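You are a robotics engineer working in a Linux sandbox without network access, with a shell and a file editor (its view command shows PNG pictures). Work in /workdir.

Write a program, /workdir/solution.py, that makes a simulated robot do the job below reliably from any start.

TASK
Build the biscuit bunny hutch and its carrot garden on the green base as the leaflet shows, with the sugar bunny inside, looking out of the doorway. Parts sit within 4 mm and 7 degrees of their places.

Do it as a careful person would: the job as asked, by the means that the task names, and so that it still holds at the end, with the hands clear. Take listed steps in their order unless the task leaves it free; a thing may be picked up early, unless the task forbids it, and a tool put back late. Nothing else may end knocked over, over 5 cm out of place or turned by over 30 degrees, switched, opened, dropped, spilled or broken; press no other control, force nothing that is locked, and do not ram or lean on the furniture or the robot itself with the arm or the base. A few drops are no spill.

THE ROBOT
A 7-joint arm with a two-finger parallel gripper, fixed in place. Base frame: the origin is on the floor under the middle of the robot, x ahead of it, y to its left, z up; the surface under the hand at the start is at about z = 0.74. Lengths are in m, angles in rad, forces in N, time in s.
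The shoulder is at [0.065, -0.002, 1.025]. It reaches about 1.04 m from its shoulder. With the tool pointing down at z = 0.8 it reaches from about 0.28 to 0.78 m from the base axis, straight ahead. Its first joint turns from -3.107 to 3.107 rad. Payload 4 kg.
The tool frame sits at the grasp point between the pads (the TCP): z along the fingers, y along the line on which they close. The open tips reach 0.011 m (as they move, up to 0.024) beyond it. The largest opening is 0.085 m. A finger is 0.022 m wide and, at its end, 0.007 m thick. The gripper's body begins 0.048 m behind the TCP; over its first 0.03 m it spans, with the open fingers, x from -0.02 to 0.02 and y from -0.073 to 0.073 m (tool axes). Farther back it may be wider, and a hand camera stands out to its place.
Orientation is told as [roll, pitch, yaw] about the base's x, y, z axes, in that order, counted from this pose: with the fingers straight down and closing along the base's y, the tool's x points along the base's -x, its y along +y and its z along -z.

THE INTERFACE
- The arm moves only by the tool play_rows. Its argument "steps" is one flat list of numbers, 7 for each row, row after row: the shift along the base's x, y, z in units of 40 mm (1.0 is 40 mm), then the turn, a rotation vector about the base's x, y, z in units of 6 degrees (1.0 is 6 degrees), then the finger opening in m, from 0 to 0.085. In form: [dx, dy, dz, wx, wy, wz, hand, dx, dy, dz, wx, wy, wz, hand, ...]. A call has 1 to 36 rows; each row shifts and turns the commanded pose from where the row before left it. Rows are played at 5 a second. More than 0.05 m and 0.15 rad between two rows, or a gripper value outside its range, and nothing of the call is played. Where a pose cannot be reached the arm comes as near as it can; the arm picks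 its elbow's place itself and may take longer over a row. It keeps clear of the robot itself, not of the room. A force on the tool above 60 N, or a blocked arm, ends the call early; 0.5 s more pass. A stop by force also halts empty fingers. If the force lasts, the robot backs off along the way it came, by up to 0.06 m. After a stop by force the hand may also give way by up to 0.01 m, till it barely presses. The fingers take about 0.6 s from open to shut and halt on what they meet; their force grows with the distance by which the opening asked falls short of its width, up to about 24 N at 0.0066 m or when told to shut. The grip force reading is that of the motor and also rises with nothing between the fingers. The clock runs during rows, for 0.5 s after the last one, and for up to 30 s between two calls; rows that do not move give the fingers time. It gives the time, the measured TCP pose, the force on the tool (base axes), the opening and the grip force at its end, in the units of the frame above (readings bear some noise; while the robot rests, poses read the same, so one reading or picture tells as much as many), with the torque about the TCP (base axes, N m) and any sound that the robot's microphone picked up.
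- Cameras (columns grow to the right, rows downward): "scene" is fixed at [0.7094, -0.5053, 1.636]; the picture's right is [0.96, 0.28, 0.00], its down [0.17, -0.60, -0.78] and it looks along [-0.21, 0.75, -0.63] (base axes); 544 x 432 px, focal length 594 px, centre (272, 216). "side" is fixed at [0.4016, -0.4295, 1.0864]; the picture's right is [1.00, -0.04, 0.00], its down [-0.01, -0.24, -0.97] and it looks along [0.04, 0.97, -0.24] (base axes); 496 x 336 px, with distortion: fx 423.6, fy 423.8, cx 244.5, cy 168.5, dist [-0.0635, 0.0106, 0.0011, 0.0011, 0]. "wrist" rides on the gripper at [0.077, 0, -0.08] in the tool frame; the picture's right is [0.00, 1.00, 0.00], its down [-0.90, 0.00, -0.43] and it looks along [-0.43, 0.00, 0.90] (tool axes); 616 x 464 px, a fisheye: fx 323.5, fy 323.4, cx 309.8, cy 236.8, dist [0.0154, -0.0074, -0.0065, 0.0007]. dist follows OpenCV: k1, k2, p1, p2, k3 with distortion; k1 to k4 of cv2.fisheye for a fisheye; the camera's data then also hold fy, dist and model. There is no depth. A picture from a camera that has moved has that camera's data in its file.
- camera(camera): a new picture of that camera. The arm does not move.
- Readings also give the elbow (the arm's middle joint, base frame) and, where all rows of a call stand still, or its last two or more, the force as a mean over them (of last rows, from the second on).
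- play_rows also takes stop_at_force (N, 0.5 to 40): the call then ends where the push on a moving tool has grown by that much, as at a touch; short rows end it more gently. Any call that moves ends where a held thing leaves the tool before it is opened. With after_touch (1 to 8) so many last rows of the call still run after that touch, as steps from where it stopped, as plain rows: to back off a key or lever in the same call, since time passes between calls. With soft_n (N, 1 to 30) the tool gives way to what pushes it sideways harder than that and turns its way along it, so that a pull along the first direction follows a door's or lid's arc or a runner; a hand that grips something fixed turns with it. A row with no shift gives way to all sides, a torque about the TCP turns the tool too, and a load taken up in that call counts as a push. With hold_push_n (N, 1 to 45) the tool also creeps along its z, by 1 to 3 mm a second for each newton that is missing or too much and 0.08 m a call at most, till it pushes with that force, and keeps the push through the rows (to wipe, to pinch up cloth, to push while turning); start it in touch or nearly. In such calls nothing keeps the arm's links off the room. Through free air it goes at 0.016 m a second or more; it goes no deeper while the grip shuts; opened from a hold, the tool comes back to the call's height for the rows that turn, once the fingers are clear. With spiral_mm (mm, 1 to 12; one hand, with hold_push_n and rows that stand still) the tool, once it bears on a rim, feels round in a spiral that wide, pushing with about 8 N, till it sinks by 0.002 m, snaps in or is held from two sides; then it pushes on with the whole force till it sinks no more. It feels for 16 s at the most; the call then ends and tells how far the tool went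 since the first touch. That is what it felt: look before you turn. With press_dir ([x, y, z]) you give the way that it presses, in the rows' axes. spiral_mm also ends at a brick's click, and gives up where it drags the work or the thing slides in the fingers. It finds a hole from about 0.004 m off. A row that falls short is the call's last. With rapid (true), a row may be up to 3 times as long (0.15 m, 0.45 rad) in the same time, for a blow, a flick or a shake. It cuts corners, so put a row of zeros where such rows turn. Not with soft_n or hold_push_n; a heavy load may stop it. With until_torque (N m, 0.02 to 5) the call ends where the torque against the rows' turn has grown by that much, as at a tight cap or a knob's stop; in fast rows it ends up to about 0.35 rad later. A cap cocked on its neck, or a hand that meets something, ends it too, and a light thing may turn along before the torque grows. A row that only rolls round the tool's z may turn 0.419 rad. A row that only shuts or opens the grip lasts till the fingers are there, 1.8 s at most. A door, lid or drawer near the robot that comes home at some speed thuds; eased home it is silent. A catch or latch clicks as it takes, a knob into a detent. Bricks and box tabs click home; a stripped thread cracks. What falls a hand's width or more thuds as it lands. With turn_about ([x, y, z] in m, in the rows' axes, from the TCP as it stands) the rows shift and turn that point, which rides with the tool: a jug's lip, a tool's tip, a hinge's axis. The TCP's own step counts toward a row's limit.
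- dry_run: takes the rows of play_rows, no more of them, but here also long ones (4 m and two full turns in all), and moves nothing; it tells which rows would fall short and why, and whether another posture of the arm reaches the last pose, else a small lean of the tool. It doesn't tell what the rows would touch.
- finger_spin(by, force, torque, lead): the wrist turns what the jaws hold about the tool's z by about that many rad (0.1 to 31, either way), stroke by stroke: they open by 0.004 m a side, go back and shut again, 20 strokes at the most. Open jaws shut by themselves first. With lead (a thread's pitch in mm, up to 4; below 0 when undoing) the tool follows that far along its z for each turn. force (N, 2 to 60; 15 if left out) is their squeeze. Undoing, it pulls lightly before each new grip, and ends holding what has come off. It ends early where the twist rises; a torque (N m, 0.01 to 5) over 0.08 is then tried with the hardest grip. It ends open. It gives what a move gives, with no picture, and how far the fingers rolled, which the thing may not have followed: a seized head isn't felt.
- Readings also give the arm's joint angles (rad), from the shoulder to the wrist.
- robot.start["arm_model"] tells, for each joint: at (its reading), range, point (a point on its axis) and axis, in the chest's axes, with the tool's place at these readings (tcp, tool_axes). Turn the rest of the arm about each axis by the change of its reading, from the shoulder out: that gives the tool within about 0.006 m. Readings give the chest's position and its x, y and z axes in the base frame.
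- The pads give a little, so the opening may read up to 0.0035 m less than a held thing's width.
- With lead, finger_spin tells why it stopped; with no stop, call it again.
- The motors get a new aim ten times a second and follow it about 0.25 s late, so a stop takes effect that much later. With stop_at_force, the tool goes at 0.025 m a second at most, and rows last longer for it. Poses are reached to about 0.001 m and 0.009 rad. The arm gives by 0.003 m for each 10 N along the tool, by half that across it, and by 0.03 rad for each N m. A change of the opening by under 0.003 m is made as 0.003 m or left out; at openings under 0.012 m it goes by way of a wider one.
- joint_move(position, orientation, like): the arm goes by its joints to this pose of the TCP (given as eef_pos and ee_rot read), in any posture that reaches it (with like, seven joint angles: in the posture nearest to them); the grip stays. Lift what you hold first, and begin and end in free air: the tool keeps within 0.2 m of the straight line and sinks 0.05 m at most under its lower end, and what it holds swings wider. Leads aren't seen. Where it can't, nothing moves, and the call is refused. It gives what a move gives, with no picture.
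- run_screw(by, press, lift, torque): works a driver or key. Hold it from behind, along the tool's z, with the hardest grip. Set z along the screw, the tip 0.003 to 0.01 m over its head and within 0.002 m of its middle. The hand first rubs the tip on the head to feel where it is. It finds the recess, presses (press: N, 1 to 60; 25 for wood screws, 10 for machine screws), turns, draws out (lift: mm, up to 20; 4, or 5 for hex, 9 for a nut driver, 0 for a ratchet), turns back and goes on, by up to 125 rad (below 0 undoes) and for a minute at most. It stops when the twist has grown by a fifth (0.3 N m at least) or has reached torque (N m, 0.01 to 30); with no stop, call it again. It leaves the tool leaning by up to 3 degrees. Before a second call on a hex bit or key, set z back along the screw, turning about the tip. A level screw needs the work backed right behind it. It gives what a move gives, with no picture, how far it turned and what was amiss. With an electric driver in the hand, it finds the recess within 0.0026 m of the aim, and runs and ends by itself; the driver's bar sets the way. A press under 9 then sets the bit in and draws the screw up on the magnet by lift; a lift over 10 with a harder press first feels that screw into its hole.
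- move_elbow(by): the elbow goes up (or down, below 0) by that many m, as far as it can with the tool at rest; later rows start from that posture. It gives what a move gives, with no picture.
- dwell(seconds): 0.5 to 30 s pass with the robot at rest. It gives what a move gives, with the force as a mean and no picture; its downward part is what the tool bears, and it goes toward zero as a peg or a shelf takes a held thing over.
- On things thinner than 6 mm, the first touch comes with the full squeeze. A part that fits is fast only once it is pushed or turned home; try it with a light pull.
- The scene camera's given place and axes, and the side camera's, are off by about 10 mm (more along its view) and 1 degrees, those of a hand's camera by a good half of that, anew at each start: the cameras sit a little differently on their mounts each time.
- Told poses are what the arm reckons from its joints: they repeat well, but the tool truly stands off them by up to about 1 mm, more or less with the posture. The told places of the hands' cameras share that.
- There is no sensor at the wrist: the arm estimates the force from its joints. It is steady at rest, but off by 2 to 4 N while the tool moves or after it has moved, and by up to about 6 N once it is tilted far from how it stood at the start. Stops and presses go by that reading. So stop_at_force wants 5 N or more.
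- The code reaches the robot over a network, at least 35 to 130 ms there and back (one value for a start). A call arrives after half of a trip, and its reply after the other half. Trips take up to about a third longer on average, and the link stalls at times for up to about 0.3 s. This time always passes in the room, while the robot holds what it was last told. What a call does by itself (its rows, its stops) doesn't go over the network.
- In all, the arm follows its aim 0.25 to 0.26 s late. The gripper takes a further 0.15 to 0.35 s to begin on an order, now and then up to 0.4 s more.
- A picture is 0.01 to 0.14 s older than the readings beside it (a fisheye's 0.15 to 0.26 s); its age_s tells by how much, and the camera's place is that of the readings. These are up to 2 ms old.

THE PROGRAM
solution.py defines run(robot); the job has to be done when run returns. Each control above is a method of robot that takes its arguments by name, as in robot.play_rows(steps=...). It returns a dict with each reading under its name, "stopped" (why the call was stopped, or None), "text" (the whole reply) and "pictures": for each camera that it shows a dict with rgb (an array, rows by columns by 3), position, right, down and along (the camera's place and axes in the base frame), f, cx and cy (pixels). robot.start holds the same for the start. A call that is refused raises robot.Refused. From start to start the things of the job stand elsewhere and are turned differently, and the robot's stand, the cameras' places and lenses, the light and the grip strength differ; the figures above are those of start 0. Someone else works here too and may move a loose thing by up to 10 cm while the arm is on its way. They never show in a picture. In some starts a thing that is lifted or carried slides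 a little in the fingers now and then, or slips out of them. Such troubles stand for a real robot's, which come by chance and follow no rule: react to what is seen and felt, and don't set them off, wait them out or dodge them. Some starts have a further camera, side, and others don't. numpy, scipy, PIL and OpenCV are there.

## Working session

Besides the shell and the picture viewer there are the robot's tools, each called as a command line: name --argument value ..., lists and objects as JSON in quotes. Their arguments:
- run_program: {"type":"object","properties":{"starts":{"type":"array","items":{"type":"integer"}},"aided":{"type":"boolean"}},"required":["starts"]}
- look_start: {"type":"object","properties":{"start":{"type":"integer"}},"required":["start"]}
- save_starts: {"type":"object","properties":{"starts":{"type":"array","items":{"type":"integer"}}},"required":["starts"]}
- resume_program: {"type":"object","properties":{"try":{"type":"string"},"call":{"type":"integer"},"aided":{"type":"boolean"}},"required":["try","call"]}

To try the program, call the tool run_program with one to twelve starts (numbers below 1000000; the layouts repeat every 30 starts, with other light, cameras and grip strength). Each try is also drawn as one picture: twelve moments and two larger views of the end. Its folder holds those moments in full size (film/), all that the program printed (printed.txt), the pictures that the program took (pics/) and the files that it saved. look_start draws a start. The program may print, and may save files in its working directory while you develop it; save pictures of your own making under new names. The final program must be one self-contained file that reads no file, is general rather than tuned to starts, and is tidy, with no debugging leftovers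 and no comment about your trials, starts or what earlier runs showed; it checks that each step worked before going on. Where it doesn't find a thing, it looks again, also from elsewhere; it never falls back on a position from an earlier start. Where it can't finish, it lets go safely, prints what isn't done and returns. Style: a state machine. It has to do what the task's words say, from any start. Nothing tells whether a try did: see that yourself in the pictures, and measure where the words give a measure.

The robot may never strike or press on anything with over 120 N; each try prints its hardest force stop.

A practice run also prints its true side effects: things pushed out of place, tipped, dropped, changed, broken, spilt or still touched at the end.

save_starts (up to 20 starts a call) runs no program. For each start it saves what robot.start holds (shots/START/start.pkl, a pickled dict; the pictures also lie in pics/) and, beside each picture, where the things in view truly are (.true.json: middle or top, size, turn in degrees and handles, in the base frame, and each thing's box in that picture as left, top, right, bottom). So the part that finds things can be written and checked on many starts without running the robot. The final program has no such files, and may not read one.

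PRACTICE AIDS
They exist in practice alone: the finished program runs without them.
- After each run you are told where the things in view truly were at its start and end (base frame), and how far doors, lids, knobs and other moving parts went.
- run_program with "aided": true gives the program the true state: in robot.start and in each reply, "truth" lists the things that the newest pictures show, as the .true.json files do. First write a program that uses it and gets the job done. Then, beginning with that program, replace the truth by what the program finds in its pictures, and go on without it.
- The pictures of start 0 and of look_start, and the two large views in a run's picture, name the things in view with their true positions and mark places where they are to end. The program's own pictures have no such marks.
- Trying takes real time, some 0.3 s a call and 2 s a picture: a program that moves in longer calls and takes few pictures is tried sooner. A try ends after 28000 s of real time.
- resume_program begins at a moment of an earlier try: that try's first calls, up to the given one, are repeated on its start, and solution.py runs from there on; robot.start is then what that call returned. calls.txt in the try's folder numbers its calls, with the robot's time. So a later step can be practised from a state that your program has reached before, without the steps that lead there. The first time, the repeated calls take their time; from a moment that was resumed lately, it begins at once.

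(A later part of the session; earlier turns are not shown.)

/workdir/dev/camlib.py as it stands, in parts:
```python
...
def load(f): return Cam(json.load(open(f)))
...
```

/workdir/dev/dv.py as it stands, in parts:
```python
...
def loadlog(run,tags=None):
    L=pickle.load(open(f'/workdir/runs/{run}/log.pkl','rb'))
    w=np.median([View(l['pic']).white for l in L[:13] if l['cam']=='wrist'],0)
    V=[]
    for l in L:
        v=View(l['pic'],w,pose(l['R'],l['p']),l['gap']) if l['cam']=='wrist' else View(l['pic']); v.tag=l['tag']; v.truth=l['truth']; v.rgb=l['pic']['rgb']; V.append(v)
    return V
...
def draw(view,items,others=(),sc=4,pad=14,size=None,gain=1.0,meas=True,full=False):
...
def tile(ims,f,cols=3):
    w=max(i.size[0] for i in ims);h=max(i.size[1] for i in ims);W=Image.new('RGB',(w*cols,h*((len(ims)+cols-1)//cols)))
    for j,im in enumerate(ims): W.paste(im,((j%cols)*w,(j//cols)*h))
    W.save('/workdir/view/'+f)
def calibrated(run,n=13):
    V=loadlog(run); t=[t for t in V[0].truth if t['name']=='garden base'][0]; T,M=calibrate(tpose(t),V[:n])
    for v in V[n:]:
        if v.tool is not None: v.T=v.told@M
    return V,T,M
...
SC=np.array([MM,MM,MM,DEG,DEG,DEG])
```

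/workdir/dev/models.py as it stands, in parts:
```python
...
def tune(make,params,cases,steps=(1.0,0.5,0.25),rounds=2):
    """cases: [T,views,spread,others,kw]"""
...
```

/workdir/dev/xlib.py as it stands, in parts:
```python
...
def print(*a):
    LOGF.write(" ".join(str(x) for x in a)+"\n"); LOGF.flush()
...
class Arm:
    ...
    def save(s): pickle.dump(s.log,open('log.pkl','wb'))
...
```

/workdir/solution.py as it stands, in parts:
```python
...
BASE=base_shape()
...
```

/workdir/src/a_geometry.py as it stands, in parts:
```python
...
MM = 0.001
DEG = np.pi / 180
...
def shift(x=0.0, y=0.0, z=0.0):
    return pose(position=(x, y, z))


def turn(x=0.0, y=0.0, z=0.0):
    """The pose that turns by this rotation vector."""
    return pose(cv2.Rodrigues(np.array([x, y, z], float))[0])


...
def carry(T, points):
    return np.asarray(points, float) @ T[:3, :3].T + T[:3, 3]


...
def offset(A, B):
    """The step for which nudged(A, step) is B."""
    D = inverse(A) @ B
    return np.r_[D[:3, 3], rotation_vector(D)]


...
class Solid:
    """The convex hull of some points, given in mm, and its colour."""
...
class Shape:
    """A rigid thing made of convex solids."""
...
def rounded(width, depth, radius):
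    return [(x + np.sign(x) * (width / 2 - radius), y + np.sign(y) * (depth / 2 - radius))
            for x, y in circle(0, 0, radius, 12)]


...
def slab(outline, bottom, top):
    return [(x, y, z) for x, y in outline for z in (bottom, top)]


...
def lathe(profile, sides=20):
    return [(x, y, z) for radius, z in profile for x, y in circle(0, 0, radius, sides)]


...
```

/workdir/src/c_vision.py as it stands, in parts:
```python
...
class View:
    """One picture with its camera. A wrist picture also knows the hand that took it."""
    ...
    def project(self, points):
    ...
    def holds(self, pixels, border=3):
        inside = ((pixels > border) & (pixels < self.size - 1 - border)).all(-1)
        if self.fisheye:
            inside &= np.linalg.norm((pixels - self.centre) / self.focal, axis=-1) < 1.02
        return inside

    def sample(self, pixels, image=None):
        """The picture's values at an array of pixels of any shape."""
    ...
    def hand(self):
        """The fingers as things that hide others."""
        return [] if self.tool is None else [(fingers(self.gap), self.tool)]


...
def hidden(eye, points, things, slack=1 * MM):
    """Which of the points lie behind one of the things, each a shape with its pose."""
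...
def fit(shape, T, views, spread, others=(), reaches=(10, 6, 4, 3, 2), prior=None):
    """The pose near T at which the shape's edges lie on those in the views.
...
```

View /workdir/view/a.png

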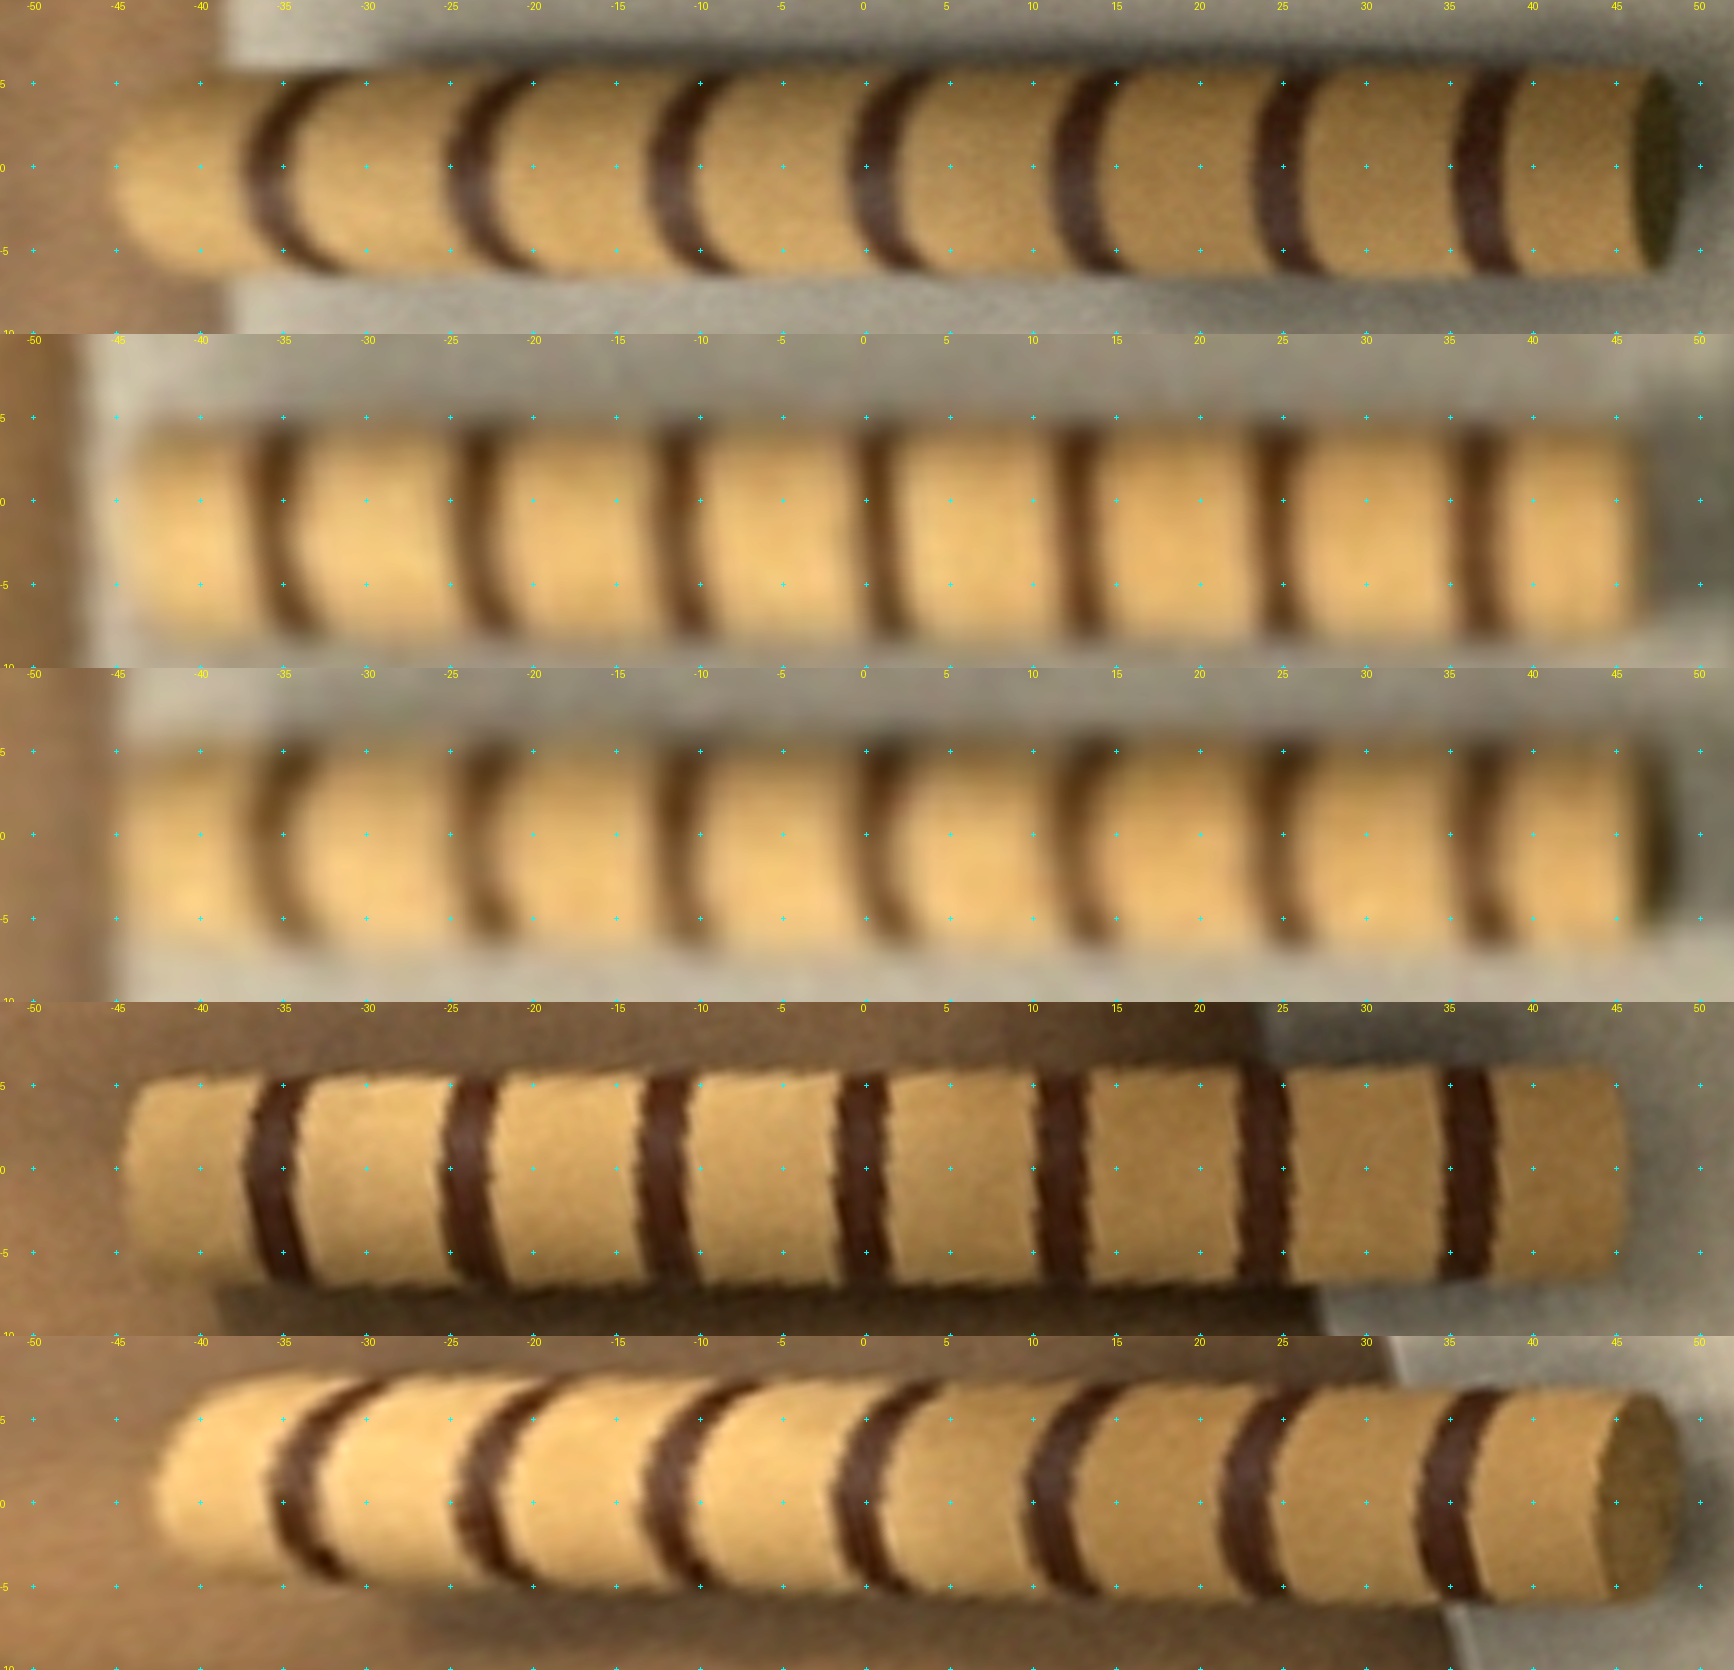

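View /workdir/view/b.png

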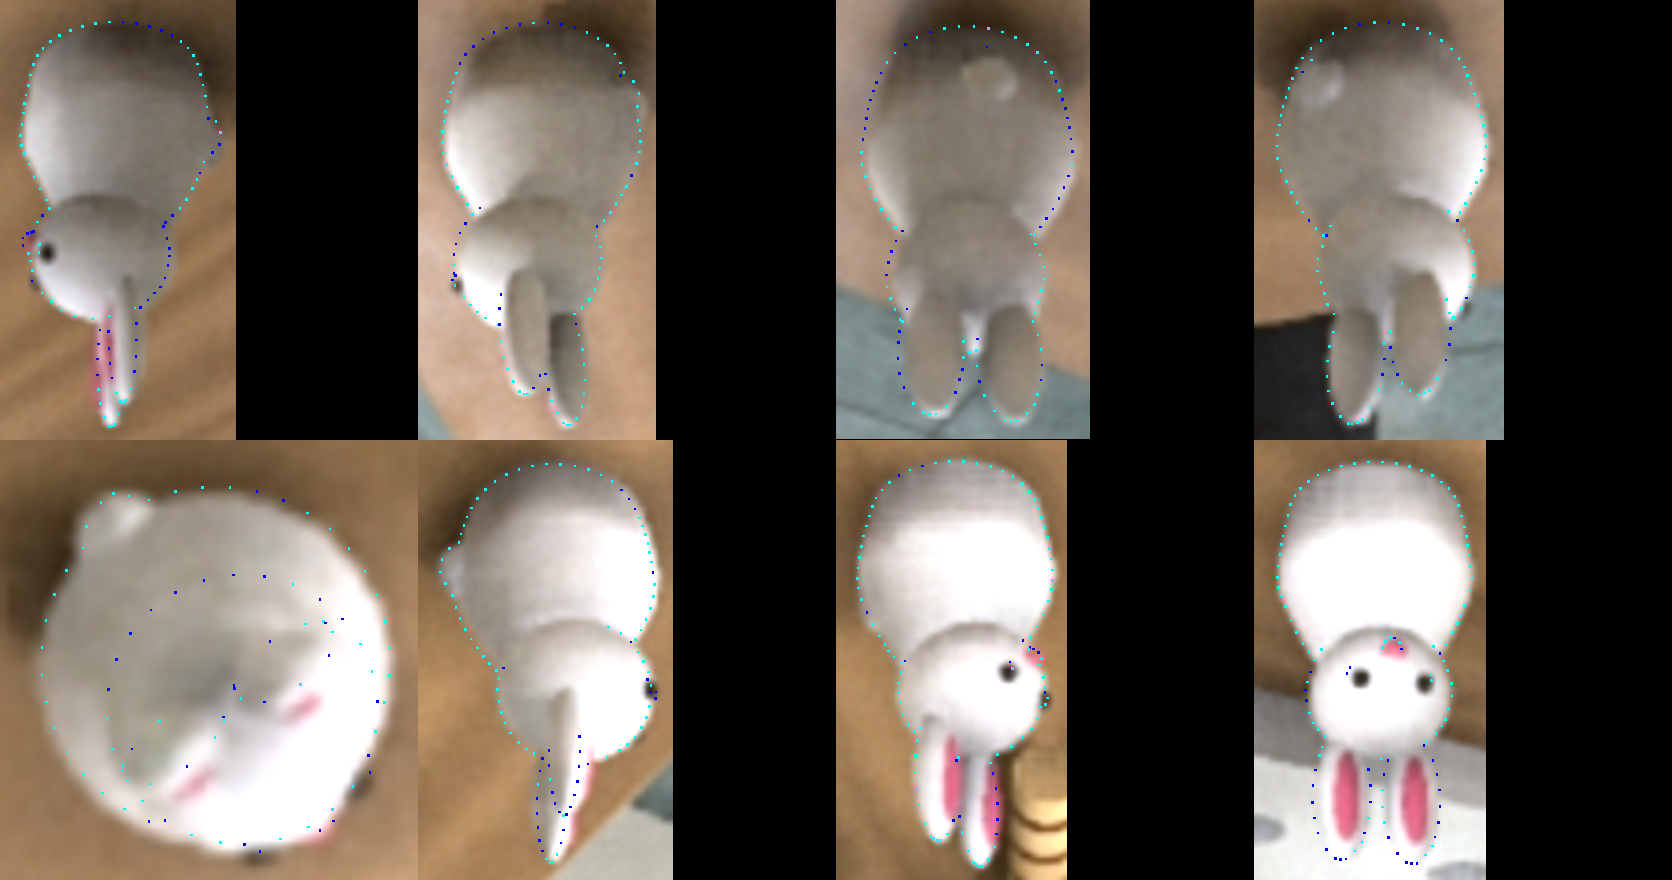

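```bash
cd /workdir && python - <<'E'
import pickle,numpy as np
for i in (0,8,20,37):
    s=pickle.load(open(f'shots/{i}/start.pkl','rb'))
    if i==0: print(s.keys()); print(s['arm_model'])
    print(i,s['chest position'] if 'chest position' in s else [ (k,s[k]) for k in s if 'chest' in k],s['arm_model']['joints'][1] if 'joints' in s['arm_model'] else '',list(s['pictures']))
E
grep -B1 -A6 "pic 25" runs/009_start5/dev.txt | cut -c1-220
```

```text
dict_keys(['stopped', 'text', 'time', 'eef_pos', 'ee_rot', 'force', 'wrist_torque', 'finger_gap', 'grip_force', 'joint angles', 'elbow', 'chest position', 'chest axes', 'pictures', 'arm_model'])
{'at': [1.26048, 0.30421, 0.00559, 1.39749, -0.00209, 1.4399, 1.88688], 'range': [[-3.05433, 3.05433], [-2.19911, 2.19911], [-3.05433, 3.05433], [0.03491, 2.53073], [-3.05433, 3.05433], [-2.04204, 2.04204], [-3.05433, 3.05433]], 'point': [[0.06, 0.0, -0.1284], [0.0651, -0.0016, 0.0], [0.0904, 0.0564, 0.2007], [0.1036, 0.1184, 0.4014], [0.1618, 0.3168, 0.3742], [0.1942, 0.4167, 0.3604], [0.194, 0.4168, 0.1929]], 'axis': [[0.0, 0.0, 1.0], [-0.9522, 0.3053, 0.0], [-0.0915, -0.2853, -0.9541], [-0.9506, 0.3105, -0.0017], [-0.308, -0.9424, 0.1305], [-0.9505, 0.3107, 0.0003], [0.0003, -0.0002, 1.0]], 'slides': [False, False, False, False, False, False, False], 'tcp': [0.194, 0.4168, 0.0509], 'tool_axes': [[-1.0, -0.0002, 0.0003], [-0.0002, 1.0, 0.0002], [-0.0003, 0.0002, -1.0]]}
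0 [-0.0002, 0.0001, 1.0249]  ['scene', 'wrist', 'side']
8 [-0.0001, 0.0002, 1.0246]  ['scene', 'wrist', 'side']
20 [0.0, -0.0001, 1.0248]  ['scene', 'wrist', 'side']
37 [-0.0, -0.0002, 1.0247]  ['scene', 'wrist', 'side']
go err [ 0.2  0.4 -0.6] [-0.13 -0.28  0.02] F [0.1, -0.7, -1.4] gap 0.0053 33.2 t 66.2 rt 2.3 [] q [1.356, 1.237, -0.126, 0.293, 0.124, 1.616, 0.93]
pic 25 window lifted wrist rt 0.7
go err [ -0.8  -1.7 -52.5] [0.33 0.07 0.07] F [0.3, -0.5, -0.3] gap 0.0053 32.6 t 67.7 rt 2.0 [] q [1.365, 1.271, -0.122, 0.056, 0.119, 1.81, 0.949]
fly err [ 1.2 -0.2  0. ] [ 0.24 -0.08 -0.02] reach 0.706 rel 1.25 q [1.052, 0.963, -0.154, 0.569, 0.126, 1.609, 1.213]
go err [-1.1  0.  -0.2] [-0.12 -0.04  0.04] F [0.4, -1.4, -0.8] gap 0.0053 32.4 t 71.5 rt 2.2 [] q [1.04, 1.016, -0.159, 0.824, 0.14, 1.312, 1.189]
go err [ 0.1  0.2 -0.1] [-0.12 -0.04  0.04] F [0.0, -0.9, -0.6] gap 0.0053 32.5 t 72.5 rt 1.2 [] q [1.038, 1.018, -0.159, 0.82, 0.14, 1.314, 1.19]
pic 26 window above wrist rt 0.8
go err [-0.3  0.2  0.2] [-0.12 -0.04  0.04] F [0.6, -0.7, -0.9] gap 0.0053 32.5 t 73.5 rt 1.2 [] q [1.038, 1.021, -0.159, 0.826, 0.141, 1.304, 1.19]
```

```bash
cd /workdir && cat > dev/t10.py <<'E'
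exec(open('/workdir/dev/dv.py').read()); exec(open('/workdir/dev/models.py').read())
def ortho(V,B,z,xr=(-360,640),yr=(-300,320),res=1.0):
    X,Y=np.meshgrid(np.arange(*xr,res),np.arange(yr[1],yr[0],-res)); P=carry(B,np.stack([X,Y,0*X+z],-1)*MM); st=[]
    for v in V:
        uv=v.project(P); ok=v.holds(uv); im=v.sample(uv); ok&=~(hidden(v.eye,P.reshape(-1,3)[::1],v.hand()).reshape(X.shape)); im[~ok]=np.nan; st.append(im)
    import warnings; warnings.simplefilter('ignore')
    im=np.nan_to_num(np.nanmedian(st,0)); im=Image.fromarray(np.clip(im*220,0,255).astype(np.uint8)).resize((int(X.shape[1]*1.8),int(X.shape[0]*1.8))); d=ImageDraw.Draw(im)
    for x in range(-350,640,50):
        d.text(((x-xr[0])*1.8-8,0),str(x),fill=(0,255,255))
        for y in range(-250,320,50):
            a,b=(x-xr[0])*1.8,(yr[1]-y)*1.8; d.line([a-3,b,a+3,b],fill=(0,255,255)); d.line([a,b-3,a,b+3],fill=(0,255,255)); d.text((0,b-5),str(y),fill=(0,255,255))
    return im
V,B,M=calibrated('008_start0')
ortho(V[:13],B,12).save('/workdir/view/a.png')
E
python dev/t10.py
```

```text
(no output)
```

View /workdir/view/a.png

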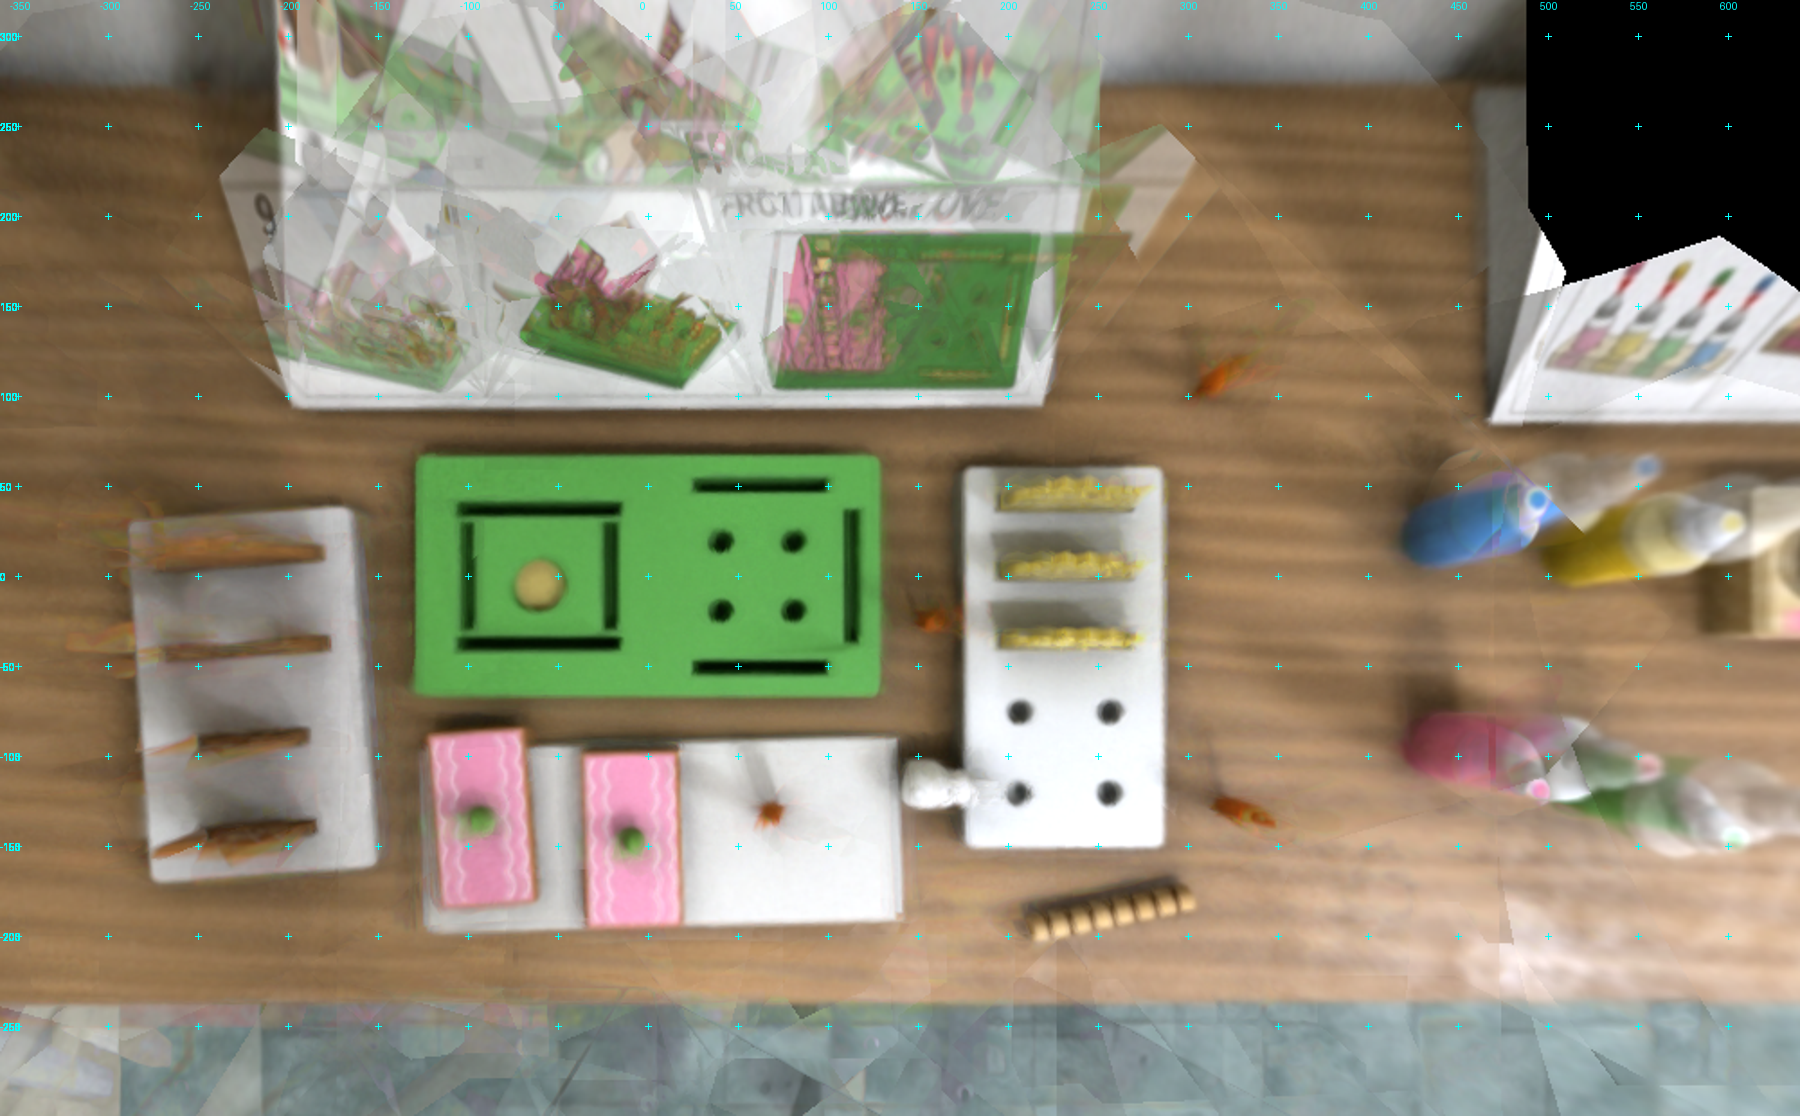

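```bash
cd /workdir && df -h /workdir | tail -1; du -sh runs/009_start5 runs/009_start5/*; ls runs/009_start5/pics | head -8; ls runs/009_start5/pics | wc -l; cat runs/009_start5/pics/002_wrist.json; cat > dev/t11.py <<'E'
exec(open('/workdir/dev/dv.py').read()); exec(open('/workdir/dev/models.py').read())
V,B,M=calibrated('008_start0'); V=V[:13]
def rk(w=124,l=202,h=12,r=5): return Shape([Solid(slab(rounded(w,l,r),0,h),'white')],spacing=5*MM)
sp=np.array([10,10,.1,.05,.05,5])*SC
c=[[B@shift(-.219,-.066,0)@turn(z=4*DEG),V,sp,[],{}]]; c[0][0]=fit(rk(),*c[0][:3]); tune(rk,['w','l','h'],c); print(offset(B,c[0][0])/SC)
c=[[B@shift(.231,-.045,0),V,sp,[],{}]]; c[0][0]=fit(rk(110,212),*c[0][:3]); tune(rk,dict(w=110,l=212,h=12),c); print(offset(B,c[0][0])/SC)
c=[[B@shift(.007,-.145,0)@turn(z=1.5*DEG),V,sp,[],{}]]; c[0][0]=fit(rk(268,104,5,2),*c[0][:3]); tune(rk,dict(w=268,l=104,h=5,r=2),c); print(offset(B,c[0][0])/SC)
def leaf(w=420,h=270,ang=60,z0=1,dep=1):
    return Shape([Solid([(x,y,z) for x in(-w/2,w/2) for y,z in((0,z0),(h/np.tan(ang*DEG),h),(h/np.tan(ang*DEG)+dep,h-1),(dep,z0-.5))],'white')],spacing=8*MM,creases=False)
c=[[B@shift(.01,.088,0),V,sp,[],{}]]; c[0][0]=fit(leaf(),*c[0][:3]); P=tune(leaf,['w','ang'],c); print(offset(B,c[0][0])/SC)
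def bot(r=19,h=70,r2=17,h2=85,r3=6,h3=105): return Shape([Solid(lathe([(r,0),(r,h)]),'pink'),Solid(lathe([(r,h),(r2,h2),(r3,h3)]),'white')],creases=False)
T=B@shift(.438,-.097,0)
ims=[draw(V[i],[(leaf(**P),c[0][0])],full=True,sc=1) for i in(1,5,7,8)]+[draw(V[i],[(bot(),T)],size=460,pad=40) for i in(4,5,12)]
S=loadlog('008_start0'); sv=View(pickle.load(open('shots/0/start.pkl','rb'))['pictures']['scene']); ims.append(draw(sv,[(leaf(**P),c[0][0]),(BASE,B),(bot(),T)],full=True,sc=1.1,meas=False))
tile(ims,'a.png',3)
E
python dev/t11.py
```

```text
/dev/vda        252G  2.2G   79G   3% /
177M	runs/009_start5
000_scene.json
000_scene.png
000_side.json
000_side.png
000_wrist.json
000_wrist.png
002_wrist.json
002_wrist.png
290
{"position": [0.114, 0.6815, 1.0537], "right": [0.7082, 0.706, 0.0008], "down": [0.6367, -0.6393, 0.4311], "along": [0.3049, -0.3049, -0.9023], "f": 323.5, "cx": 309.8, "cy": 236.8, "fy": 323.4, "dist": [0.0154, -0.0074, -0.0065, 0.0007], "model": "fisheye", "age_s": 0.216}1.0 0.63 {'w': 125.42, 'l': 200.27, 'h': 13.02}
0.5 0.638 {'w': 125.48, 'l': 200.27, 'h': 12.85}
0.25 0.641 {'w': 125.7, 'l': 200.09, 'h': 12.85}
[-220.24  -64.99    1.13   -0.     -0.11    3.91]
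1.0 0.491 {'w': 110.04, 'l': 210.51, 'h': 13.81}
0.5 0.494 {'w': 110.0, 'l': 210.2, 'h': 14.0}
0.25 0.495 {'w': 109.92, 'l': 210.2, 'h': 14.1}
[229.86 -44.69   0.35  -0.04  -0.06   0.1 ]
1.0 0.412 {'w': 269.13, 'l': 104.0, 'h': 4.89, 'r': 1.78}
0.5 0.412 {'w': 269.14, 'l': 104.0, 'h': 4.89, 'r': 1.38}
0.25 0.413 {'w': 269.23, 'l': 103.97, 'h': 4.89, 'r': 1.63}
[   6.01 -145.73    0.35   -0.01    0.04    1.53]
1.0 0.736 {'w': 420.68, 'ang': 62.0}
0.5 0.74 {'w': 420.62, 'ang': 62.26}
0.25 0.744 {'w': 420.45, 'ang': 62.24}
[10.11 98.57  0.61  0.04 -0.01  0.2 ]
```

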